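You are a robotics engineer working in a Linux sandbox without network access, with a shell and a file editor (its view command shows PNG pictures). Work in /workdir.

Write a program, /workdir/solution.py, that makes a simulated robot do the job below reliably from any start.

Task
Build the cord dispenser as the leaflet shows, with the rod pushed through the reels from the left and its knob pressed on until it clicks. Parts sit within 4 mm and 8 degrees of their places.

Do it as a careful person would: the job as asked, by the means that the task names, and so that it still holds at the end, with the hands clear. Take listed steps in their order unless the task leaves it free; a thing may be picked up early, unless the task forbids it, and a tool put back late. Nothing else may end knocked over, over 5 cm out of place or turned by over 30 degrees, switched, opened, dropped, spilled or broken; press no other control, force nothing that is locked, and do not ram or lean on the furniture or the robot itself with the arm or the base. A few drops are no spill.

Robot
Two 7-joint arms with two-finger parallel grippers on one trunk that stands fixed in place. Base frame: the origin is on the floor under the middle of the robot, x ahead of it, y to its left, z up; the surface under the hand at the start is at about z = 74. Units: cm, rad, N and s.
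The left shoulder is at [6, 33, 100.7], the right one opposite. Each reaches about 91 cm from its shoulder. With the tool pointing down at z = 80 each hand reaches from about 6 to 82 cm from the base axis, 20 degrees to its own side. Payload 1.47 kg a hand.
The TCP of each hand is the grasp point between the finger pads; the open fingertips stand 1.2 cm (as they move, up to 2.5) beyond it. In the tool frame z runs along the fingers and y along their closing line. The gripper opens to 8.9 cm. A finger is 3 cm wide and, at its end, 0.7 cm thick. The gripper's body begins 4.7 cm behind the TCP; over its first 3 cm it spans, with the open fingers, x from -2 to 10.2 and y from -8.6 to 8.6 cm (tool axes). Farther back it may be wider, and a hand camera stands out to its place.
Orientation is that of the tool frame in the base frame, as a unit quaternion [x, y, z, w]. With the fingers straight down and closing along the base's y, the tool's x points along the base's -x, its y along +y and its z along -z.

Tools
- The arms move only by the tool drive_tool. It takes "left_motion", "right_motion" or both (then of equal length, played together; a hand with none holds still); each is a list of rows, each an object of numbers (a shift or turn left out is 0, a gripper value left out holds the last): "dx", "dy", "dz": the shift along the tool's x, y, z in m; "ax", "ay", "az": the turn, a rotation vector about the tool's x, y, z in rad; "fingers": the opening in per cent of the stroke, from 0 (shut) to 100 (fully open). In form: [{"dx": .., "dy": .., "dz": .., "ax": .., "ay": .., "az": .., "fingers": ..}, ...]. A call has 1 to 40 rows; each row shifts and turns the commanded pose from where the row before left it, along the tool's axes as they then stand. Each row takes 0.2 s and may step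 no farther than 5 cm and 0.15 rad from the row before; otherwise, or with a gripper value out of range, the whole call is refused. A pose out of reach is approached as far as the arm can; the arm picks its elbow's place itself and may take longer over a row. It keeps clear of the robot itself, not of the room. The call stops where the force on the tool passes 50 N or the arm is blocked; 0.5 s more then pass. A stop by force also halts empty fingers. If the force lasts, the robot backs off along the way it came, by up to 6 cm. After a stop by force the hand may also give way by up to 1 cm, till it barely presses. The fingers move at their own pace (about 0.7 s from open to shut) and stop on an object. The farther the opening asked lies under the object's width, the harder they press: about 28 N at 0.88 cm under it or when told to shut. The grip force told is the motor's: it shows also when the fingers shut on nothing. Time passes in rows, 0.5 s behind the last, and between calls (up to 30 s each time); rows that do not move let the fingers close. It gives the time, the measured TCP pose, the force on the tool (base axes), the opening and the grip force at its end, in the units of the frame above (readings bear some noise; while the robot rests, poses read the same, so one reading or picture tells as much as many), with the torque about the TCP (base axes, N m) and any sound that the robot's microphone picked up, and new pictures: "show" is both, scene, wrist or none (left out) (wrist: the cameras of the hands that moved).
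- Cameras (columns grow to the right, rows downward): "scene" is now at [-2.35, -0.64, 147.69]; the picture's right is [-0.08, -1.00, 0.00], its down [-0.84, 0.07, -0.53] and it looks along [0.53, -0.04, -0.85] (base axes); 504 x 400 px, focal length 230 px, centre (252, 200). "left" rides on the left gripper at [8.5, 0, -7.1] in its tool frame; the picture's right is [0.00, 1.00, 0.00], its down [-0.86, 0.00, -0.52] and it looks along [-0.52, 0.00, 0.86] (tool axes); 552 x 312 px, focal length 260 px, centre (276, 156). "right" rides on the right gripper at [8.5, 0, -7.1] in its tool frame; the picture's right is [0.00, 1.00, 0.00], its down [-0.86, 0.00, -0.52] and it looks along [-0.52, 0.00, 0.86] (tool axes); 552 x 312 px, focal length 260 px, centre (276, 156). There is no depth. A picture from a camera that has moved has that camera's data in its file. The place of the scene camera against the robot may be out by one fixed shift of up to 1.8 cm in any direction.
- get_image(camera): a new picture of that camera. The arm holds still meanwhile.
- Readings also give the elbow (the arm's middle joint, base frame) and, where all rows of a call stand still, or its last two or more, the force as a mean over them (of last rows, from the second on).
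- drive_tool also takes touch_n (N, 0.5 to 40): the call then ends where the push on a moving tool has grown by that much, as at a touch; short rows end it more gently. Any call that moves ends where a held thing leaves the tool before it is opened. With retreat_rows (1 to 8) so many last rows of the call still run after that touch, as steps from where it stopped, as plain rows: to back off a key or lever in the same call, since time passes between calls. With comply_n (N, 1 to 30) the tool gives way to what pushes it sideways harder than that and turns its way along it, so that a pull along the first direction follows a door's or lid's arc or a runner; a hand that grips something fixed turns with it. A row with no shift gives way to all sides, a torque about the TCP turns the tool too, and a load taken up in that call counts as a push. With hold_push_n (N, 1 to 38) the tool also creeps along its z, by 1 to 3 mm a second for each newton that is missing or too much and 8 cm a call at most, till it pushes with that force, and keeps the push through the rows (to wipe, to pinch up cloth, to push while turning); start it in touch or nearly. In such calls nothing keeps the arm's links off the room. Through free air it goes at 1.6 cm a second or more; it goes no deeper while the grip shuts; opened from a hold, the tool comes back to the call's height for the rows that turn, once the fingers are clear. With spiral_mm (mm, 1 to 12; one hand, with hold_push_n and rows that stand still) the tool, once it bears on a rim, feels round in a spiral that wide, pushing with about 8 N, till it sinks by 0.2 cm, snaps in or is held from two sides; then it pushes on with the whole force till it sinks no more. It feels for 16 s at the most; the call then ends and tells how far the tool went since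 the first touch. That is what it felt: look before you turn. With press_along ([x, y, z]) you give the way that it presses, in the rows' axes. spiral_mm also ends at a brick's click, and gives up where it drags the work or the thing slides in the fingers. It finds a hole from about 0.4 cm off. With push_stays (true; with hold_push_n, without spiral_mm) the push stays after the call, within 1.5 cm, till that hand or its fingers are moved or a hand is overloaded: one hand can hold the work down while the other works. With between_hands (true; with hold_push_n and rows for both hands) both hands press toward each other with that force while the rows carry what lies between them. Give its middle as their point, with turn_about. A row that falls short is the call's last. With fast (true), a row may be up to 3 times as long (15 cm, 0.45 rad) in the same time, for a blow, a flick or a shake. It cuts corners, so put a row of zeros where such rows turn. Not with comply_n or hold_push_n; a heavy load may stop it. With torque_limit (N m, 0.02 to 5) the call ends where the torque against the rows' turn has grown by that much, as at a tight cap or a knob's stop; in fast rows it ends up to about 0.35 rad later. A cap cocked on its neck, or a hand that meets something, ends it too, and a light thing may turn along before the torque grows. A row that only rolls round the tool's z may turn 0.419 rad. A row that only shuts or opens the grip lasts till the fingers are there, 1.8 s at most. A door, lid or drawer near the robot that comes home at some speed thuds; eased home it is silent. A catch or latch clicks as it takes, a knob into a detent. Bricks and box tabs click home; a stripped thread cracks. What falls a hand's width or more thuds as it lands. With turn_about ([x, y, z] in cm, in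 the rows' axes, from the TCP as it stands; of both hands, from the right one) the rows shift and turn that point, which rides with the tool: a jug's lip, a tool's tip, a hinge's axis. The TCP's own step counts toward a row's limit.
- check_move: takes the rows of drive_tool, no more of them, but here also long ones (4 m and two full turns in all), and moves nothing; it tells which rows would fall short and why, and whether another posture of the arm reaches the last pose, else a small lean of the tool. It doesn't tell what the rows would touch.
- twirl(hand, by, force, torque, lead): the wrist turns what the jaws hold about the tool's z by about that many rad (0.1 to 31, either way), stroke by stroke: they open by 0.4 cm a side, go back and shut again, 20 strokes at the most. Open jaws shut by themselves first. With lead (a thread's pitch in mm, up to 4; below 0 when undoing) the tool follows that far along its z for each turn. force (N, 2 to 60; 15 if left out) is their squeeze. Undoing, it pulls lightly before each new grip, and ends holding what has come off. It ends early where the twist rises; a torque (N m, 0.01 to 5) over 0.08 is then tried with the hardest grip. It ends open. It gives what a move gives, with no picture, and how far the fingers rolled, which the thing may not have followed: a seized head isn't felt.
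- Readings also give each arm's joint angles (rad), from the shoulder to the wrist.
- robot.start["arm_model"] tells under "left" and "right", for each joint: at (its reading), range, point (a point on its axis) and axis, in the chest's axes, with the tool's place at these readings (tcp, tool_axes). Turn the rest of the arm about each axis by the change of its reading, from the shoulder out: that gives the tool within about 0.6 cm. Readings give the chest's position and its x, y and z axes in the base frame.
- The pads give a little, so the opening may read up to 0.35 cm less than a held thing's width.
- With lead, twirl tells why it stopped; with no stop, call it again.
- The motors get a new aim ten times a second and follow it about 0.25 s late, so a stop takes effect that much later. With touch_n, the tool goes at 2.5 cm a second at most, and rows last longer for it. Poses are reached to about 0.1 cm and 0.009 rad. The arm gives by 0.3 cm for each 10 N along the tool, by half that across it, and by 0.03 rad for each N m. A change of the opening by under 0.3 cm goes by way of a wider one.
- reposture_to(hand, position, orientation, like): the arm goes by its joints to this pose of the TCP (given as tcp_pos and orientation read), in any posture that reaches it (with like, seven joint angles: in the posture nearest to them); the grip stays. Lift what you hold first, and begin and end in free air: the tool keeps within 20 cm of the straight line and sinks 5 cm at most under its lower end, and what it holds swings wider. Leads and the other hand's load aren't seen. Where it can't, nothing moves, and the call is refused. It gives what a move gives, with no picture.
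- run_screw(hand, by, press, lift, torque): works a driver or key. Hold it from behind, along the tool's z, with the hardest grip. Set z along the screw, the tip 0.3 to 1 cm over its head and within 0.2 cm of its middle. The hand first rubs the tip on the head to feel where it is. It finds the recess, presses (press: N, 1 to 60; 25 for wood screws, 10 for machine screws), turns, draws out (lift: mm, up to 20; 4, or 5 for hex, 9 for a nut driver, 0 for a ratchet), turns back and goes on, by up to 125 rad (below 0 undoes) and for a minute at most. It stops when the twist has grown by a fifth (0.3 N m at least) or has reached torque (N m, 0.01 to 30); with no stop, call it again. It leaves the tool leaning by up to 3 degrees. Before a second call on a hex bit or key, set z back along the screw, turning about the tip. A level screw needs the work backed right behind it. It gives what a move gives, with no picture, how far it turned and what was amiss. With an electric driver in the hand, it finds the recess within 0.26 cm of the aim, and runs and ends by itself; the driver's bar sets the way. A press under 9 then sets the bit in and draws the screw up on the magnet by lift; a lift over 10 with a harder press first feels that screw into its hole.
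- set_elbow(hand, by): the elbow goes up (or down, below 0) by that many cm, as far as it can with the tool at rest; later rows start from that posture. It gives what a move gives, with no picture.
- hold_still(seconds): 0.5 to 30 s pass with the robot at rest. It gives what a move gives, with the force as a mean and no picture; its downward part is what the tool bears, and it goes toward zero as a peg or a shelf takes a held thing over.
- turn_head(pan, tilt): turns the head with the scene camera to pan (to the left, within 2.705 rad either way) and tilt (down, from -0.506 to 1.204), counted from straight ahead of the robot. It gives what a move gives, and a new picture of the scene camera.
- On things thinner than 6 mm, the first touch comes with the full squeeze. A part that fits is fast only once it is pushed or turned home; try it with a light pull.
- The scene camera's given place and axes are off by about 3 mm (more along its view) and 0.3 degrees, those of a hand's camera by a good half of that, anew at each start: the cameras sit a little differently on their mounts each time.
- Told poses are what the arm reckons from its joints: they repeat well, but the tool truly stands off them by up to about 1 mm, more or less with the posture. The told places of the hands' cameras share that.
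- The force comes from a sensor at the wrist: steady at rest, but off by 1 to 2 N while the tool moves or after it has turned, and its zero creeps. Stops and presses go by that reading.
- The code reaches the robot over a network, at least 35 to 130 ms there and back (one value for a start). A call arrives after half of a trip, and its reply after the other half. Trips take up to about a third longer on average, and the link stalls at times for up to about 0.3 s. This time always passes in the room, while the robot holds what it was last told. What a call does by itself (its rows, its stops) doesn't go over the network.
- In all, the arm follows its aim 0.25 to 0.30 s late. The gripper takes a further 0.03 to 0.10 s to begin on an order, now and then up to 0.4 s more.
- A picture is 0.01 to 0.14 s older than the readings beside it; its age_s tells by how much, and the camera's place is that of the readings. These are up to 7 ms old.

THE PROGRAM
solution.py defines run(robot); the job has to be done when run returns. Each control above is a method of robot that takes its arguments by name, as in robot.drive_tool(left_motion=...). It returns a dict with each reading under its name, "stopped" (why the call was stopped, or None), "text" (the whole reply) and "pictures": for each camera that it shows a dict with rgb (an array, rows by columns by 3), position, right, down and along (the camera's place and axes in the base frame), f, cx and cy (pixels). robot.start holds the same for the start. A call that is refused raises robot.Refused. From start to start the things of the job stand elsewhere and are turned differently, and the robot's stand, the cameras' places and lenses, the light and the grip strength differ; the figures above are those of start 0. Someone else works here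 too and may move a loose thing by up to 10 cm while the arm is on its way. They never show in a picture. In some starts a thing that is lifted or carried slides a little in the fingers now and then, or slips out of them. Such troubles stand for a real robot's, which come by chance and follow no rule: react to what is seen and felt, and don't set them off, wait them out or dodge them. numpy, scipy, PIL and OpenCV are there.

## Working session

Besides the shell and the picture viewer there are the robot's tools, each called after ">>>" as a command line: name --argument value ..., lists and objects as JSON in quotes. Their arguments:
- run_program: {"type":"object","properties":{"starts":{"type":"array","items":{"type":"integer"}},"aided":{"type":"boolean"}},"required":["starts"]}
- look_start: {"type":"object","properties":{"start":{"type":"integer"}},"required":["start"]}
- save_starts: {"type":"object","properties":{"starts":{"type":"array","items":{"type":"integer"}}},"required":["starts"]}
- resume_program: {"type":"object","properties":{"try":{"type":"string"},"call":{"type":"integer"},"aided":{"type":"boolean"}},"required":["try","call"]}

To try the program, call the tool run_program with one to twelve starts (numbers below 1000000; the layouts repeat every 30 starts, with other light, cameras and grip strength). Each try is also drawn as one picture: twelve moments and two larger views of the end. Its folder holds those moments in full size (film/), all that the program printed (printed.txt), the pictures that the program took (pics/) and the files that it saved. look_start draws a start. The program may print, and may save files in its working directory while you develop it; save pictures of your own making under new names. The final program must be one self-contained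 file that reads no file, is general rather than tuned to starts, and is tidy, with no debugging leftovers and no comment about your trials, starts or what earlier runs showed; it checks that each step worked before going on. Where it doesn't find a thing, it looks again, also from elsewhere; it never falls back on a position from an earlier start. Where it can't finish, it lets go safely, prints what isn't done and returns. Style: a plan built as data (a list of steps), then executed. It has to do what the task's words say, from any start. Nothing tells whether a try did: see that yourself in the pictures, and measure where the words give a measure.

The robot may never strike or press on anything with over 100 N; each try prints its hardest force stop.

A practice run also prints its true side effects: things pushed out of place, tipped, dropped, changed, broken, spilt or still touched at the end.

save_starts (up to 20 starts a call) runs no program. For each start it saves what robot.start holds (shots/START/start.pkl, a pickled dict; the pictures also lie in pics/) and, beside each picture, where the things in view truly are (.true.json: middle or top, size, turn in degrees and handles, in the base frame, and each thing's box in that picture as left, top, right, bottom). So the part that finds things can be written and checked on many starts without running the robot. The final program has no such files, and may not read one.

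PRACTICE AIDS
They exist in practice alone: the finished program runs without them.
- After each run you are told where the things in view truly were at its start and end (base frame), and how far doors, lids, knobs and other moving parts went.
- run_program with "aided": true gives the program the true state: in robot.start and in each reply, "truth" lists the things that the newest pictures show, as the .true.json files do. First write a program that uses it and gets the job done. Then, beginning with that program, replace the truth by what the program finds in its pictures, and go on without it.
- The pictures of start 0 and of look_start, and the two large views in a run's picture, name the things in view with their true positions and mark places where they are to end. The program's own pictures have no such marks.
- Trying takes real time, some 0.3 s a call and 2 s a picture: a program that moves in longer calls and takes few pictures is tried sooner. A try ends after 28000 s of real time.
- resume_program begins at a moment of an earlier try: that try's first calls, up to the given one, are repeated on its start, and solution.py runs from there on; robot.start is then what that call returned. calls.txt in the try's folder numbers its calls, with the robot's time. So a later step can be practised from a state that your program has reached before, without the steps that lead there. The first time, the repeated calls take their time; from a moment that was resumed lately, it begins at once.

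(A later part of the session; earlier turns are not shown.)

```bash
cd /workdir; cat dev/src/4_arms.py dev/src/6_grips.py; sed -n 50,120p dev/src/3_vision.py
```

```text
# ---------------------------------------------------------------- arms

STROKE = 8.88
ELBOW_LEFTMOST = 38.0
HAND_BLOCKS = [box((2, 10.3), both(4.6), (-11, -4.7)), box(both(3.9), both(5.5), (-16, -9)),
               box(both(5), both(5), (-32, -16))]


@functools.cache
def hand_blocks(opening):
    return finger_blocks(opening) + HAND_BLOCKS


class Arm:
    """One arm: its joints, its latest readings, the pose that it aims at and its camera's mount."""

    def __init__(self, name, start):
        model = start["arm_model"][name]
        chest = pose(start["chest position"], Rotation.from_matrix(np.transpose(start["chest axes"])).as_matrix())
        self.name, self.side = name, 1 if name == "left" else -1
        self.zero, self.limits = np.array(model["at"]), np.array(model["range"])
        self.points = apply(chest, model["point"])
        self.axes = np.array([unit(axis) for axis in model["axis"]]) @ chest[:3, :3].T
        self.home = chest @ pose(model["tcp"], Rotation.from_matrix(np.transpose(model["tool_axes"])).as_matrix())
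        self.mount = CAMERA_MOUNT
        self.read(start)
        self.aim = self.tool

    def read(self, reply):
        self.tool = pose(reply[self.name + "_tcp_pos"], Rotation.from_quat(reply[self.name + "_orientation"]).as_matrix())
        self.opening = reply[self.name + "_opening"]
        self.force = np.array(reply[self.name + "_force"])
        self.joints = np.array(reply[self.name + "_joint angles"])

    def chain(self, joints):
        """The tool's pose, and each joint's point and axis."""
        link, points, axes = np.eye(4), [], []
        for point, axis, change in zip(self.points, self.axes, joints - self.zero):
            points.append(apply(link, point))
            axes.append(link[:3, :3] @ axis)
            spin = cv2.Rodrigues(axis * change)[0]
            link = link @ pose(point - spin @ point, spin)
        return link @ self.home, np.array(points), np.array(axes)

    def solve_from(self, goal, joints):
        for step in range(45):
            tool, points, axes = self.chain(joints)
            error = np.r_[(goal[:3, 3] - tool[:3, 3]) / 30, tool[:3, :3] @ turn_between(tool, goal)]
            jacobian = np.vstack([np.cross(axes, tool[:3, 3] - points).T / 30, axes.T])
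            solver = jacobian.T @ np.linalg.inv(jacobian @ jacobian.T + 1e-3 * np.eye(6))
            upright = -0.4 * joints[2] * np.eye(7)[2] * (step < 35)
            change = solver @ error + upright - solver @ jacobian @ upright
            if np.abs(change).max() < 2e-3:
                break
            joints = np.clip(joints + change * min(1, 0.5 / np.abs(change).max()),
                             self.limits[:, 0] + 0.1, self.limits[:, 1] - 0.1)
        return joints if np.linalg.norm(error) < 0.01 else None

    def solve(self, goal):
        """Joint angles that reach the pose with the elbow up and clear of the wall, or None."""
        reach = goal[:3, 3] - 27 * goal[:3, 2] - self.points[1]
        swing = np.arctan2(reach[1], reach[0])
        roll = wrap(heading(goal @ DOWN) - swing - PI)
        for last in (self.side * roll, 2, -2):
            joints = self.solve_from(goal, np.array([-self.side * swing, 0, 0, 2.2, 0, 1.0, last]))
            if joints is not None and abs(joints[2]) < 0.5 and self.chain(joints)[1][3, 1] < ELBOW_LEFTMOST:
                return joints
        return None


def path_through(start, waypoints, step, spin):
    path = [start]
    for goal in waypoints:
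        last = path[-1]
        count = int(np.ceil(max(gap(last, goal) / step, angle(last, goal) / spin, 1e-3)))
        path += [blend(last, goal, (k + 1) / count) for k in range(count)]
    return path


def row_between(a, b, opening=None):
    values = np.r_[apply(inverse(a), b[:3, 3]) / 100, turn_between(a, b)]
    row = {key: float(value) for key, value in zip(("dx", "dy", "dz", "ax", "ay", "az"), values)}
    if opening is not None:
        row["fingers"] = float(np.clip(100 * opening / STROKE, 0, 100))
    return row


class Body:
    """The robot's controls, with poses in place of rows."""

    def __init__(self, robot):
        self.robot, self.sounds = robot, []
        self.left, self.right = self.arms = Arm("left", robot.start), Arm("right", robot.start)

    def other(self, arm):
        return self.right if arm is self.left else self.left

    def call(self, control, **arguments):
        try:
            reply = getattr(self.robot, control)(**arguments)
        except self.robot.Refused as refusal:
            raise Trouble(f"the robot refused {control}: {refusal}")
        for arm in self.arms:
            arm.read(reply)
        self.sounds.append(str(reply.get("heard", "")))
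        return reply

    def drive(self, arm, waypoints, step=4.0, opening=None, still=0, **options):
        """Moves the tool in straight lines through the waypoints and gives the last reply."""
        path = path_through(arm.aim, waypoints, step, 0.14)
        path += path[-1:] * still
        while True:
            part, path = path[:41], path[40:]
            rows = [row_between(a, b, opening) for a, b in zip(part, part[1:])]
            reply = self.call("drive_tool", **{arm.name + "_motion": rows}, **options)
            arm.aim = self.held_to_readings(arm, part[-1])
            for hand in self.arms if reply["stopped"] else ():
                hand.aim = hand.tool
            if "left the tool" in (reply["stopped"] or ""):
                raise Trouble("a part slipped out of the fingers")
            if "passed its limit" in (reply["stopped"] or ""):
                raise Trouble(f"the {arm.name} hand ran into something")
            if reply["stopped"] or len(path) < 2:
                return reply

    @staticmethod
    def held_to_readings(arm, aim):
        """The tool comes to rest within half a millimetre of its aim, so a larger gap corrects the aim."""
        offset = np.clip(aim[:3, 3] - arm.tool[:3, 3], -0.06, 0.06)
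        twist = np.clip(turn_between(arm.tool, aim), -0.006, 0.006)
        return pose(offset) @ arm.tool @ turn(twist)

    def move(self, arm, *waypoints, **options):
        """A move through free air, which has to arrive."""
        reply = self.drive(arm, waypoints, **options)
        if reply["stopped"] or not alike(arm.tool, waypoints[-1], 1, 0.06):
            raise Trouble(f"the {arm.name} hand did not get through ({reply['stopped'] or 'out of reach'})")
        return reply

    def reposture(self, arm, goal, joints):
        self.call("reposture_to", hand=arm.name, position=goal[:3, 3].tolist(), like=joints.tolist(),
                  orientation=Rotation.from_matrix(goal[:3, :3]).as_quat().tolist())
        arm.aim = self.held_to_readings(arm, goal)

    def set_fingers(self, arm, opening):
        return self.drive(arm, [arm.aim], opening=opening, still=1)


# ---------------------------------------------------------------- grips and seats

Grip = collections.namedtuple("Grip", "tool width")
Part = collections.namedtuple("Part", "seat likenesses grips helps pinches")


def grips(tips, approach, closing, width, senses=(1, -1)):
    """Tool poses in a part's frame, with the middle of the fingertips at tips."""
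    z = unit(approach)
    origin = np.asarray(tips) - z * fingertip(width)
    return [Grip(pose(origin, np.column_stack([np.cross(s * closing, z), s * closing, z])), width) for s in senses]


HALF_TURNS = [UPRIGHT, turn(Z, PI)]
SPINS = [turn(Z, spin) for spin in np.arange(24) * PI / 12]
BY_HEAD = grips((0.9, 0, -2.1), X, Y, 2 * KNOB_R, [1])[0]


def pinches_across(z, width):
    return [((0, 0, z), spin[:3, 0], width) for spin in SPINS[:12]]


def divider_part(x):
    helps = [grip for s in (1, -1) for grip in grips((0.22 * s, 0, 1.85), s * X, Z, 3.7)]
    pinches = [((0, 0, 1.85), Y, 5.7)] + [((0, y, 1.85), axis, width) for y in (0, 1.6, -1.6)
                                          for axis, width in ((X, 0.8), (Z, 3.7))]
    return Part(shift(x, AXLE_Y, FLOOR_Z), HALF_TURNS, grips((0, 0, 2.2), -Z, Y, 5.7), helps, pinches)


def reel_part(x):
    helps = [grip for s in (1, -1) for grip in grips((0, 0, 1.25 * s), s * Z, X, 2 * REEL_R)]
    return Part(shift(x, AXLE_Y, REEL_Z) @ turn(Y, PI / 2), SPINS + [spin @ DOWN for spin in SPINS],
                grips((0.8, 0, 0), X, Y, 2 * REEL_R), helps, [((0, 0, 0), Z, REEL_W)] + pinches_across(0, 2 * REEL_R))


# Each part's seat in the base, the turns that leave it alike, the grips that fit it, the grips with which
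# the other hand can pass it on, and the pinches (middle, closing line, width) that can lift it from anywhere.
PARTS = {
    "base": Part(UPRIGHT, [UPRIGHT], grips((0, AXLE_Y, 1.9), -Z, Y, 2 * RAIL_Y), [], []),
    "first divider": divider_part(SLOT_X),
    "second divider": divider_part(-SLOT_X),
    "red reel": reel_part(-BAY_X),
    "yellow reel": reel_part(0),
    "blue reel": reel_part(BAY_X),
    "rod": Part(shift(-WALL_X) @ ALONG_AXLE, SPINS,
                grips((1, 0, 6), X + 0.27 * Z, Y, 1.0, [1]) + grips((0.62, 0, 6), X, Y, 1.0, [1]), [],
                [pinch for z in (3.5, 6, 8.5) for pinch in pinches_across(z, 1.0)]),
    "knob": Part(shift(WALL_X) @ ALONG_AXLE @ DOWN, SPINS,
                 grips((-0.8, 0, -1.05), Z - 0.47 * X, Y, 2 * KNOB_R, [1]) + grips((-0.9, 0, -2.1), -X, Y, 2 * KNOB_R, [-1]),
                 [], [((0, 0, -1.1), Z, KNOB_LENGTH)] + pinches_across(-1.0, 2 * KNOB_R)),
    "comb": Part(shift(0, PIN_Y, FLOOR_Z), HALF_TURNS, grips((0, 0, 1.8), -Z, Y, 1.6),
                 [grip for s in (1, -1) for x in (4.2, -4.2) for grip in grips((x, 0.6 * s, 1.5), s * Y, Z, 3.0)],
                 [((x, 0, 1.5), axis, width) for x in (0, 2.2, -2.2, 4.2, -4.2) for axis, width in ((Y, 1.6), (Z, 3.0))]),
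}
        tint = np.median(grey / grey.mean(1, keepdims=True), axis=0).astype(np.float32)
        self.hsv = cv2.cvtColor(self.smooth / tint, cv2.COLOR_RGB2HSV)
        self.masks = {}

    @property
    def eye(self):
        return self.camera[:3, 3]

    def project(self, points):
        local = (points - self.eye) @ self.camera[:3, :3]
        return local[:, :2] / np.maximum(local[:, 2:], 0.5) * self.focal + self.centre

    def ray(self, pixel):
        return unit(self.camera[:3, :3] @ np.r_[(pixel - self.centre) / self.focal, 1])

    def on_level(self, pixel, z):
        """Where the ray through a pixel meets the height z."""
        ray = self.ray(pixel)
        return self.eye + ray * (z - self.eye[2]) / min(ray[2], -0.02)

    def scale_at(self, point):
        """Pixels per cm."""
        return self.focal / np.linalg.norm(point - self.eye)

    def within(self, pixels, margin=2):
        return ((pixels >= margin) & (pixels < np.array([self.width, self.height]) - 1 - margin)).all(1)

    def shows(self, shape, place):
        """The share of a shape that lies in the picture and clear of the hands."""
        points = apply(place, shape.edges[:, :3])
        pixels = self.project(points)
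        columns, rows = pixels[self.within(pixels) & ((points - self.eye) @ self.camera[:3, 2] > 2)].astype(int).T
        return self.open[rows, columns].sum() / len(points)

    def draw(self, place, corner_sets, scale=1.0):
        canvas = np.zeros((int(self.height * scale), int(self.width * scale)), np.uint8)
        for corners in corner_sets:
            points = apply(place, corners)
            if ((points - self.eye) @ self.camera[:3, 2]).max() > 1:
                pixels = ((self.project(points) + 0.5) * scale - 0.5) * 8
                cv2.fillConvexPoly(canvas, cv2.convexHull(np.round(pixels).astype(np.int32)), 1, shift=3)
        return canvas

    def uncovered(self, solids):
        covered = np.zeros((self.height, self.width), np.uint8)
        for place, blocks in solids:
            covered |= self.draw(place, [block.corners for block in blocks])
        return cv2.dilate(covered, np.ones((3, 3), np.uint8)) == 0

    def mask(self, colour):
        """How much each pixel is of this colour, from 0 to 1. A bright pixel may be pale from glare."""
        if colour not in self.masks:
            low, high, strength = COLOURS[colour]
            hue, saturation, value = np.moveaxis(self.hsv, 2, 0)
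            hue, shade = (hue + 30) % 360 - 30, np.clip(0.5 * (55 - value), 0, 15)
            saturation = saturation * np.maximum(1, value / self.level)
            self.masks[colour] = (np.clip((np.minimum(hue - low, high - hue) + shade) / 4 + 0.5, 0, 1)
                                  * np.clip((saturation - strength) / 0.16 + 0.5, 0, 1)
                                  * np.clip((value - 8) / 10, 0, 1)).astype(np.float32)
        return self.masks[colour]

    def edge_offsets(self, pixels, normals, reach):
        """Along each normal: the offset of the likeliest edge within reach, and its strength."""
        steps = np.arange(-reach - 1, reach + 1.01, 0.5)
        profile = 0
        for aside in (-1, 0, 1):
            at = pixels + aside * normals[:, ::-1] * (1, -1)
            grid = (at[:, None] + steps[None, :, None] * normals[:, None]).astype(np.float32)
            profile = profile + cv2.remap(self.smooth, grid[..., 0], grid[..., 1], cv2.INTER_LINEAR,
                                          borderMode=cv2.BORDER_REPLICATE) / 3
        slope = np.linalg.norm(profile[:, 2:] - profile[:, :-2], axis=2) * 110 / self.level
```

```bash
cd /workdir; cat dev/src/7_hands.py
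```

```text
# ---------------------------------------------------------------- moving and looking

CRUISE = TABLE + 9.5
HOVER = 8.0
DETOURS = ((0, 0, 0), (5, 0, 0), (0, 6, 0), (10, 0, 0), (0, 0, 8), (0, 13, 0), (16, 0, 0), (10, 0, 10))
PARKING = {"left": ((44, 22), (56, 21), (38, 21)), "right": ((36, -30), (34, -56))}
SEARCH_SPOTS = ((42, 14), (42, -16), (58, 14), (58, -16), (32, 8), (34, -12), (44, -36), (60, -34), (62, 0))


class Scout:
    """Moves the hands through free air and finds things with their cameras."""

    def __init__(self, robot):
        self.body = Body(robot)
        self.world = World(self.body)
        self.surveyed = False

    def loaded(self, arm, tool, opening=None):
        """The solids of a hand at this pose, with what it carries."""
        solids = [(tool, hand_blocks(round(opening or arm.opening, 1)))]
        for name, local in self.world.load(arm).items():
            solids.append((tool @ local, SHAPES[name].blocks))
        return solids

    def cruise(self, arm, goal):
        """The height that a hand keeps on its way: an empty one above everything, a load just above what is near."""
        held = list(self.world.load(arm))
        if not held:
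            return CRUISE
        track = np.linspace(arm.aim[:2, 3], goal[:2, 3], 12)
        corners = corners_of(self.world.solids(held + ["leaflet"]))
        near = np.linalg.norm(corners[:, None, :2] - track, axis=2).min(1) < SHAPES[held[0]].radius + 9
        return 1.5 + corners[near, 2].max(initial=TABLE)

    def route(self, arm, goal, joints, opening):
        """Waypoints to the goal that pass over everything, the wrist turning the way that its joints allow.

        None if the other hand is in the way.
        """
        held, other, cruise = list(self.world.load(arm)), self.body.other(arm), self.cruise(arm, goal)
        count = int(max(gap(arm.aim, goal) / 5, np.abs(joints - arm.joints).max() / 0.3)) + 1
        shares = np.arange(count + 1) / count
        plain = [pose(blend(arm.aim, goal, s)[:3, 3], arm.chain(arm.joints + s * (joints - arm.joints))[0][:3, :3])
                 for s in shares]
        plain[0], plain[-1] = arm.aim, goal
        routes = []
        for inward, outward, up in DETOURS:
            tools, room, apart = [], 2.0, 2.0
            for share, tool in zip(shares, plain):
                aside = inward * unit((self.world.front + 6 - tool[0, 3], 6 * arm.side - tool[1, 3], 0.1))
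                tool = pose((aside + (0, outward * arm.side, up)) * min(1, 2 * np.sin(PI * share))) @ tool
                tool = shift(z=max(0, cruise - lowest(self.loaded(arm, tool, opening)))) @ tool
                tools.append(tool)
                if share > 0:
                    solids = self.loaded(arm, tool, opening)
                    room = min(room, self.world.room(solids, held) + (share == 1))
                    apart = min(apart, separation(solids, self.loaded(other, other.tool)) - (share < 1))
            if apart > 0.3:
                routes.append((min(room, apart), tools))
                if min(room, apart) > 1.4:
                    break
        return max(routes, key=first)[1] if routes else None

    def travel(self, arm, goal, opening=None, firm=False):
        """Goes to a pose in free air and arrives with the elbow up. Unless firm, the other hand may be sent aside."""
        joints = arm.solve(goal)
        if joints is None:
            raise Trouble(f"a pose is out of the {arm.name} hand's reach")
        if gap(arm.aim, goal) > 3 or np.abs(joints - arm.joints).max() > 0.5:
            route = self.route(arm, goal, joints, opening)
            if route is None and not firm:
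                self.park(self.body.other(arm), goal)
                route = self.route(arm, goal, joints, opening)
            if route is None:
                raise Trouble("the hands are in each other's way")
            self.body.drive(arm, route, opening=opening)
            above = arm.solve(route[-1])
            if above is not None and (np.abs(above - arm.joints).max() > 0.45 or gap(arm.tool, route[-1]) > 1):
                with contextlib.suppress(Trouble):
                    self.body.reposture(arm, route[-1], above)
                if gap(arm.tool, route[-1]) > 2:
                    raise Trouble(f"the {arm.name} hand did not get through")
        self.body.move(arm, goal, opening=opening, still=1)

    def descend(self, arm, goal, slack=0.0):
        """A straight move that backs off from an unexpected touch, unless that comes within slack of the goal."""
        start = arm.aim
        if self.body.drive(arm, [goal], step=0.5, still=1, touch_n=5)["stopped"]:
            if gap(arm.tool, goal) > slack:
                self.body.drive(arm, [start])
                raise Trouble(f"the {arm.name} hand met something on its way")
            self.body.drive(arm, [arm.aim @ shift(z=-0.15)])

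    def park(self, arm, clear_of=None):
        """Takes a hand up to its own side, away from a pose if one is given."""
        spots = PARKING[arm.name]
        spot = spots[0] if clear_of is None else max(spots, key=lambda s: min(np.linalg.norm(clear_of[:2, 3] - s), 24))
        goal = shift(*spot, TABLE + 24) @ turn(Z, -arm.side * PI / 2) @ DOWN
        if gap(arm.tool, goal) > 2:
            self.travel(arm, goal, None if self.world.load(arm) else STROKE, firm=True)

    def look(self, arm):
        return self.world.view(arm, self.body.robot.get_image(camera=arm.name)["pictures"][arm.name])

    def look_from(self, arm, tool):
        if self.world.room([(tool, hand_blocks(STROKE))]) < 1:
            raise Trouble(f"there is no room for the {arm.name} hand to look from")
        self.travel(arm, tool, STROKE)
        view = self.look(arm)
        self.world.observe(view)
        return view

    def free_arm(self, spot):
        """The empty hand that is better placed for a spot."""
        return min(self.body.arms, key=lambda arm: (bool(self.world.load(arm)), -arm.side * spot[1]))

    @staticmethod
    def overhead(arm, x, y):
        """The pose from which the camera looks straight down on the table round this point."""
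        tool = shift(x + 3.6, y, TABLE + 27) @ DOWN @ turn(Y, 0.54)
        if arm.solve(tool) is None:
            tool = shift(x - 3.6, y, TABLE + 27) @ turn(Z, PI) @ DOWN @ turn(Y, 0.54)
        return tool

    def close_ups(self, arm, point, bearing):
        """Up to two poses from which the camera sees a point from near by, if possible from opposite sides."""
        tools, joints, other = [], arm.joints, self.body.other(arm)
        for swing, lean in ((0, 0.45), (PI, 0.45), (PI / 2, 0.45), (-PI / 2, 0.45), (0, 0)):
            out, options = apply(turn(Z, bearing + swing) @ turn(Y, lean), Z), []
            for roll in SPINS[::3]:
                tool = frame(point + 23 * out, -out, roll[:3, 0]) @ inverse(arm.mount)
                hand = [(tool, hand_blocks(STROKE))]
                if tool[2, 2] < -0.7 and min(self.world.room(hand), separation(hand, self.loaded(other, other.tool))) > 2:
                    if (posture := arm.solve(tool)) is not None:
                        options.append((np.abs(posture - joints).sum(), tool, posture))
            if options and len(tools) < 2:
                _, tool, joints = min(options, key=first)
                tools.append(tool)
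        return tools

    def survey(self):
        """Calibrates the hand cameras and finds what is on the table."""
        start, world = self.body.robot.start["pictures"], self.world
        for arm in self.body.arms:
            arm.mount = camera_on_fingers([start[arm.name]], arm.opening)
        views = [world.view(arm, start[arm.name]) for arm in self.body.arms]
        for view in views:
            world.follow_all(view)
        if (leaflet := find_leaflet(views, world.solids())) is not None:
            world.put("leaflet", leaflet)
        middle, views = world.place("base")[0, 3] - 5 if world.known("base") else 44, []
        for arm in self.body.arms:
            self.travel(arm, self.overhead(arm, np.clip(middle, 38, 56), 17 if arm.side > 0 else -21), STROKE)
            picture = self.body.robot.get_image(camera=arm.name)["pictures"][arm.name]
            arm.mount = camera_on_fingers([start[arm.name], picture], arm.opening)
            views.append(world.view(arm, picture))
        world.confirm(views)
        self.surveyed = True
        for name in PARTS:
            self.find(name)

    def is_surveyed(self):
        return self.surveyed

    def find(self, name):
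        """Looks over the table until the part's place is known: first in its usual stance, then in any attitude."""
        world, spots = self.world, list(SEARCH_SPOTS)
        if name in world.last_seen:
            last = apply(world.last_seen[name], SHAPES[name].middle)[:2]
            spots = [last] + sorted(spots, key=lambda spot: np.linalg.norm(last - spot))
        for thorough, spot in itertools.product((True,) if name in world.fallen else (False, True), spots):
            if world.known(name):
                return
            arm, (x, y) = self.free_arm(spot), np.clip(spot, (32, -38), (62, 14))
            with contextlib.suppress(Trouble):
                views = [self.look_from(arm, self.overhead(arm, x, y + aside)) for aside in ((-6, 6) if thorough else (0,))]
                if thorough and not world.known(name):
                    self.hunt(name, views)
        if not world.known(name):
            raise Trouble(f"the {name} is nowhere to be seen")

    def hunt(self, name, views):
        """Seeks a part in any attitude in two views from afar, and makes sure of it from near by."""
        world = self.world
        hints = [world.last_seen[name]] if name in world.last_seen else []
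        if world.known("base"):
            hints.append(world.place("base") @ PARTS[name].seat)
        score, place = world.locate(name, views, hints)
        if score < GONE:
            return
        middle = apply(place, SHAPES[name].paint_middle)
        arm = self.free_arm(middle)
        if gap(self.body.other(arm).tool, place) < 30:
            self.park(self.body.other(arm), place)
        tools = self.close_ups(arm, middle, np.arctan2(place[1, 2], place[0, 2]))
        if len(tools) == 2:
            score, place = world.locate(name, [self.look_from(arm, tool) for tool in tools], hints + [place])
        if score > PLAUSIBLE:
            world.fallen.add(name)
            world.set_down(name, place)


# ---------------------------------------------------------------- picking, passing and putting down

Way = collections.namedtuple("Way", "likeness picker pick opening fitter grip")
AWKWARD = 19


def wide(grip):
    return min(grip.width + 2.2, STROKE)


class Hands(Scout):
    """Gets parts from where they lie into the right grip."""

    def __init__(self, robot):
        super().__init__(robot)
        self.grip, self.way, self.missed = {}, {}, []

    def pick_posture(self, arm, name, tool, width):
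        """What it costs to take a part with the tool at this pose, the opening for it and the wrist's angle.

        None where it can't be done.
        """
        if tool[2, 2] > -0.66 or lowest([(tool, hand_blocks(width))]) < TABLE + 0.05:
            return None
        for play in (2.2, 1.0):
            opening = min(width + play, STROKE)
            hands = [(tool @ shift(z=-back), hand_blocks(opening)) for back in (0, 2, 4, HOVER)]
            room = self.world.room(hands + [(tool, hand_blocks(width))], [name])
            if room > 0.08 and lowest(hands) > TABLE:
                break
        else:
            return None
        low, high = arm.solve(tool), arm.solve(tool @ shift(z=-HOVER))
        if low is None or high is None or np.abs(low - high).max() > 1:
            return None
        misses = sum(alike(tool, other, 1.5, 0.35) for other in self.missed)
        cost = 3 / (0.5 + min(room, 2.5)) + 2 * (2.2 - play) + 6 * (1 + tool[2, 2]) + 4 * abs(tool[2, 1]) + 4 * misses
        return cost + 0.2 * abs(low[6]) - 0.03 * arm.side * tool[1, 3], opening, low[6]

    def fit_posture(self, arm, name, grip, base):
        """What it costs to seat a part in this grip with the wrist and the camera on the arm's own side."""
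        tool = base @ PARTS[name].seat @ grip.tool
        if arm.side * tool[1, 2] > 0.2 or (arm.side * tool[1, 0] < -0.7 and name != "base"):
            return None
        joints = arm.solve(tool)
        room = self.world.room([(tool, hand_blocks(grip.width))], [name, "base"])
        return None if joints is None or room < 0.1 else (1 / min(room, 2.5) + 0.2 * abs(joints[6]), joints[6])

    def seating_ways(self, name, base):
        """Ways, with their costs, to get a part into a grip that seats it, by one hand or by both."""
        part, place = PARTS[name], self.world.place(name)
        for fitter, grip in itertools.product(self.body.arms, part.grips):
            fitting = self.fit_posture(fitter, name, grip, base)
            if fitting is None or self.world.load(fitter):
                continue
            picks = [(fitter, grip)] + [(self.body.other(fitter), other) for other in part.helps
                                        if self.meeting_axes(fitter, grip, other) is not None]
            for (picker, pick), likeness in itertools.product(picks, part.likenesses):
                if picking := self.pick_posture(picker, name, place @ likeness @ pick.tool, pick.width):
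                    cost = picking[0] + fitting[0] + (0.2 * abs(picking[2] - fitting[1]) if picker is fitter else 4)
                    yield cost, Way(likeness, picker, pick, picking[1], fitter, grip)

    def loose_ways(self, name):
        """Ways, with their costs, to lift a part from an awkward place and put it down in the open."""
        shape, place = SHAPES[name], self.world.place(name)
        down, arm = -place[2, :3], self.free_arm(place[:3, 3])
        pinches = [pinch for pinch in PARTS[name].pinches if abs(pinch[1] @ down) < (0.72 if shape.period else 0.3)]
        for (middle, closing, width), lean, aside in itertools.product(pinches, (0, 0.4, -0.4, 0.75, -0.75), (0, 1, -1)):
            approach = apply(turn(closing, lean), unit(down - closing * (closing @ down)))
            start = middle + aside * np.cross(closing, approach)
            shallowest = ((shape.corners - start) @ approach).min() + 0.5 if shape.period else 0.3
            for sense in (1, -1):
                for depth in np.arange(min(shallowest + 1.2, 1), shallowest - 0.01, -0.15):
                    pick, = grips(start + depth * approach, approach, closing, width, [sense])
                    if picking := self.pick_posture(arm, name, place @ pick.tool, width):
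                        cost = picking[0] + self.settling(name, place, place @ pick.tool)[0] + abs(aside) + shallowest - depth
                        yield cost + 0.3 * np.linalg.norm(middle - shape.middle), Way(UPRIGHT, arm, pick, picking[1], None, None)
                        break

    def choose_way(self, name, base):
        cost, way = min(self.seating_ways(name, base), key=first, default=(np.inf, None))
        if cost > AWKWARD:
            cost, way = min([(cost - 10, way), *self.loose_ways(name)], key=first)
        if way is None:
            self.world.forget(name)
            raise Trouble(f"there is no way to take hold of the {name}")
        return way

    def sight(self, name, view):
        """Measures a part that is about to be taken, and forgets it if the view shows that it is gone."""
        world = self.world
        if name not in world.observe(view) and world.known(name):
            if world.holder(name) is None:
                world.follow(name, view, 0.3)
            else:
                guess = world.place(name)
                if world.holder(name) == "rest":
                    guess = shift(z=TABLE + ON_REST[name][2, 3] - guess[2, 3]) @ guess
                score, place = world.fit(name, guess, [view], ON_TABLE * (0.1, 0.1, 0.3, 1, 1, 0.1))
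                if score is not None and score > PLAUSIBLE:
                    world.put(name, place, world.holder(name))
                elif score is not None and score < GONE:
                    world.forget(name)
        if not world.known(name):
            raise Trouble(f"the {name} is not where it was")

    def close_on(self, arm, name, grip, opening):
        self.body.set_fingers(arm, 0)
        if not -0.75 < arm.opening - grip.width < 0.35:
            self.body.set_fingers(arm, opening)
            self.body.drive(arm, [arm.aim @ shift(z=-HOVER)])
            raise Trouble(f"the fingers did not close on the {name}")
        self.world.things[name], self.grip[name] = (arm, inverse(grip.tool)), grip

    def pick(self, name, way):
        """Takes a part up, unless it turns out to lie elsewhere, so that the way has to be chosen anew."""
        arm, world = way.picker, self.world
        world.put(name, world.place(name) @ way.likeness, world.holder(name))
        thought = world.place(name)
        self.missed.append(thought @ way.pick.tool)
        if gap(self.body.other(arm).tool, thought) < 24:
            self.park(self.body.other(arm), thought)
        self.travel(arm, thought @ way.pick.tool @ shift(z=-HOVER), way.opening)
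        self.sight(name, self.look(arm))
        goal = world.place(name) @ way.pick.tool
        if not alike(world.place(name), thought, 1.2, 0.2):
            return
        try:
            self.body.move(arm, goal @ shift(z=2 - HOVER))
            self.descend(arm, goal, 0.4)
            score, place = world.fit(name, world.place(name), [self.look(arm)])
            if score is not None and (score < GONE or not alike(place, world.place(name), 0.6, 0.15)):
                self.body.move(arm, goal @ shift(z=-HOVER))
                raise Trouble(f"the {name} is not between the fingers")
            self.close_on(arm, name, way.pick, way.opening)
        except Trouble:
            world.forget(name)
            raise
        self.missed.pop()
        self.way[name] = way
        self.body.drive(arm, self.way_out(arm, name), step=1.0)

    def way_out(self, arm, name):
        """Waypoints that lift a part clear; the rod is first drawn out of the base if its tip is in there."""
        tool, world = arm.aim, self.world
        if name == "rod" and world.known("base"):
            x, y, z = apply(inverse(world.place("base")) @ world.place(name), ROD_LENGTH * Z)
            if abs(x) < WALL_X + 0.3 and np.hypot(y - AXLE_Y, z - AXLE_Z) < 1.3:
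                tool = pose(-(x + WALL_X + 0.8) * world.place(name)[:3, 2]) @ tool
        return [tool, shift(z=2.5) @ tool]

    def holds(self, arm, name):
        return -0.75 < arm.opening - self.grip[name].width < 0.35

    def check_held(self, arm, name, views):
        """Measures how a part sits in the fingers. One view shows whether it has slid, two show where it is."""
        world, before, middle = self.world, self.world.place(name), SHAPES[name].middle
        if not self.holds(arm, name):
            raise Trouble(f"the {name} has slipped out")
        gripped, local = inverse(self.grip[name].tool), world.things[name][1]
        pitch = turn_between(UPRIGHT, local @ inverse(gripped))[1]
        centre = apply(local, middle)
        loose, swings = (UNTURNED, (0,)) if name == "rod" else (IN_FINGERS, (-0.15, 0, 0.15))

        def tried(x, z, swing, spread=loose):
            axes = turn(Y, pitch + swing) @ gripped
            at = centre + (x, 0, z)
            at[1] = apply(gripped, middle)[1]
            guess = arm.tool @ pose(at - apply(axes, middle)) @ axes
            score, place = world.fit(name, guess, views, spread, arm.tool[:3, :3], (3, 2, 1.5))
            change = np.linalg.norm(apply(place, middle) - apply(before, middle))
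            return (score or 0) - 0.04 * change - 0.1 * angle(before, place), place

        score, place = tried(0, 0, 0, loose if len(views) > 1 else AT_REST)
        if score < SURE or not alike(place, before, 0.15, 0.025):
            starts = itertools.product((-0.8, -0.4, 0, 0.4, 0.8), (-0.8, -0.4, 0, 0.4, 0.8, 1.3), swings)
            score, place = max((tried(*start) for start in starts), key=first)
        elif len(views) == 1:
            return
        if score < GONE:
            raise Trouble(f"the {name} is not seen in the fingers")
        world.put(name, place, arm)

    @staticmethod
    def meeting_axes(taker, taking, giving):
        """The part's turn at which two hands in these grips lean toward each other; None if they would clash."""
        if separation([(taking.tool, hand_blocks(wide(taking)))], [(giving.tool, hand_blocks(wide(giving)))]) < 0.1:
            return None
        a, b = taking.tool[:3, 2], giving.tool[:3, 2]
        down, left = unit(a + b), unit(b - a) * taker.side
        return turn(X, 0.26 * taker.side) @ inverse(pose(axes=np.column_stack([np.cross(left, -down), left, -down])))

    def meeting_place(self, name, way):
        """A low place over a free patch of the table, beside the base, where both hands can hold the part."""
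        axes, base = self.meeting_axes(way.fitter, way.grip, way.pick), self.world.place("base")
        near = np.array([min(base[0, 3], 56), base[1, 3] - 16 * way.fitter.side])
        spots = self.world.open_spots(name, near, 6)[:60]
        for height, spot in itertools.product((9, 11, 14, 17, 20), spots):
            place = shift(*spot, TABLE + height) @ axes
            holds = ((way.picker, place @ way.pick.tool), (way.fitter, place @ way.grip.tool))
            poses = [(arm, tool @ shift(z=back)) for arm, tool in holds for back in (0, -HOVER)]
            hands = [(tool, hand_blocks(STROKE)) for _, tool in poses]
            if (lowest(hands) > TABLE + 4 and self.world.room(hands, [name]) > 2.5
                    and all(arm.solve(tool) is not None for arm, tool in poses)):
                return place
        raise Trouble(f"there is no room to pass the {name} on")

    def pass_on(self, name, way):
        """Hands a part over in the air."""
        giver, taker, world = way.picker, way.fitter, self.world
        self.travel(giver, self.meeting_place(name, way) @ way.pick.tool)
        self.check_held(giver, name, [self.look(giver)])
        self.travel(taker, world.place(name) @ way.grip.tool @ shift(z=-HOVER), wide(way.grip), firm=True)
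        for back in (-3.0, 0.0):
            score, place = world.fit(name, world.place(name), [self.look(taker)], LOOSE * 0.3)
            if (score or 0) < PLAUSIBLE:
                self.body.move(taker, taker.aim @ shift(z=-4))
                raise Trouble(f"the {taker.name} hand does not see the {name}")
            world.put(name, place, giver)
            self.descend(taker, place @ way.grip.tool @ shift(z=back))
        self.close_on(taker, name, way.grip, wide(way.grip))
        self.body.set_fingers(giver, wide(way.pick))
        self.body.move(giver, giver.aim @ shift(z=-HOVER))

    def settling(self, name, place, tool):
        """For a part that is held like this and is to settle in a stance: the cost, the hand's turn and the whole turn."""
        shape, options = SHAPES[name], []
        hand = corners_of([(tool, hand_blocks(2.0))])
        for (rank, stance), likeness in itertools.product(enumerate(shape.stances), PARTS[name].likenesses):
            up = place[:3, :3] @ (stance @ inverse(likeness))[2, :3]
            axis, swing = unit(np.cross(up, Z) + 1e-9), np.arccos(np.clip(up[2], -1, 1))
            for share in (1, 0.8, 0.6, 0.4, 0):
                spin = turn(axis, share * swing)
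                depth = apply(spin @ place, shape.corners)[:, 2].min() - apply(spin, hand)[:, 2].min()
                awkward = (spin @ tool)[2, 2] > -0.64 or depth > 0.6
                options.append((1.5 * rank + swing + 6 * (1 - share) * swing + 20 * awkward, spin, turn(axis, swing)))
                if not awkward:
                    break
        return min(options, key=first)

    def seats_from(self, name, place):
        """Whether the held part could be taken in a grip that seats it, if it lay at this pose."""
        world, held = self.world, self.world.things[name]
        world.put(name, place)
        handy = world.known("base") and any(cost < AWKWARD for cost, _ in self.seating_ways(name, world.place("base")))
        world.things[name] = held
        return handy

    def resting_goal(self, arm, name):
        """The tool's pose that lays its part down in the open, if possible so that it is handy to take again."""
        world, shape, place, goals = self.world, SHAPES[name], self.world.place(name), []
        _, spin, whole = self.settling(name, place, arm.tool)
        near = blend(place, world.place("base"), 0.4) if world.known("base") else place
        for spot, yaw in itertools.product(world.open_spots(name, near[:3, 3], shape.radius + 4)[:40], (0, 1, -1, 2, -2, 3)):
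            goal = shape.laid(turn(Z, yaw) @ spin @ place, spot) @ inverse(world.things[name][1])
            goal = shift(z=TABLE - lowest(self.loaded(arm, goal))) @ goal
            if (len(goals) < 30 and world.room(self.loaded(arm, goal, wide(self.grip[name])), [name]) > 1.5
                    and all(arm.solve(shift(z=up) @ goal) is not None for up in (0, HOVER))):
                goals.append(goal)
                if self.seats_from(name, shape.laid(turn(Z, yaw) @ whole @ place, spot)):
                    return goal
        if not goals:
            raise Trouble(f"there is no room to put the {name} down")
        return goals[0]

    def put_down(self, name):
        """Puts a held part down in the open, to be looked for again."""
        world, arm = self.world, self.world.holder(name)
        goal = self.resting_goal(arm, name)
        self.travel(arm, shift(z=3) @ goal)
        self.body.drive(arm, [shift(z=-0.8) @ goal], step=0.3, touch_n=3)
        self.body.drive(arm, [shift(z=0.15) @ arm.aim])
        world.forget(name)
        self.body.set_fingers(arm, wide(self.grip[name]))
        self.body.move(arm, arm.aim @ shift(z=-HOVER), step=2)

    def fetch(self, name, base):
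        """Gets a part into a grip that seats it in the base at that pose, and gives the arm."""
        for _ in range(8):
            holder, way = self.world.holder(name), self.way.get(name)
            if not isinstance(holder, Arm):
                self.find(name)
                self.pick(name, self.choose_way(name, base))
            elif way.fitter is None:
                self.put_down(name)
            elif holder is not way.fitter:
                self.pass_on(name, way)
            else:
                return holder
        raise Trouble(f"the {name} could not be brought into the right grip")

    def let_go(self, arm, name, holder, spread=1.2):
        """Opens the fingers a little, leaves the part with its new holder and draws the hand back."""
        self.world.put(name, self.world.place(name), holder)
        self.body.set_fingers(arm, min(self.grip[name].width + spread, STROKE))
        self.body.move(arm, shift(z=HOVER) @ arm.aim, step=2.5, still=1)

    def recover(self, put_down):
        """After trouble: notes what the fingers have lost, lifts both hands clear and, if asked, empties them."""
        for arm in self.body.arms:
            for name in self.world.load(arm):
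                if not self.holds(arm, name):
                    self.world.forget(name)
        for arm in self.body.arms:
            rise = CRUISE - lowest(self.loaded(arm, arm.tool))
            if rise > 0.5 and gap(*[arm.tool for arm in self.body.arms]) > 12:
                self.body.drive(arm, [shift(z=rise) @ arm.aim], step=2)
        for arm in self.body.arms if put_down else ():
            for name in self.world.load(arm):
                self.put_down(name)
```

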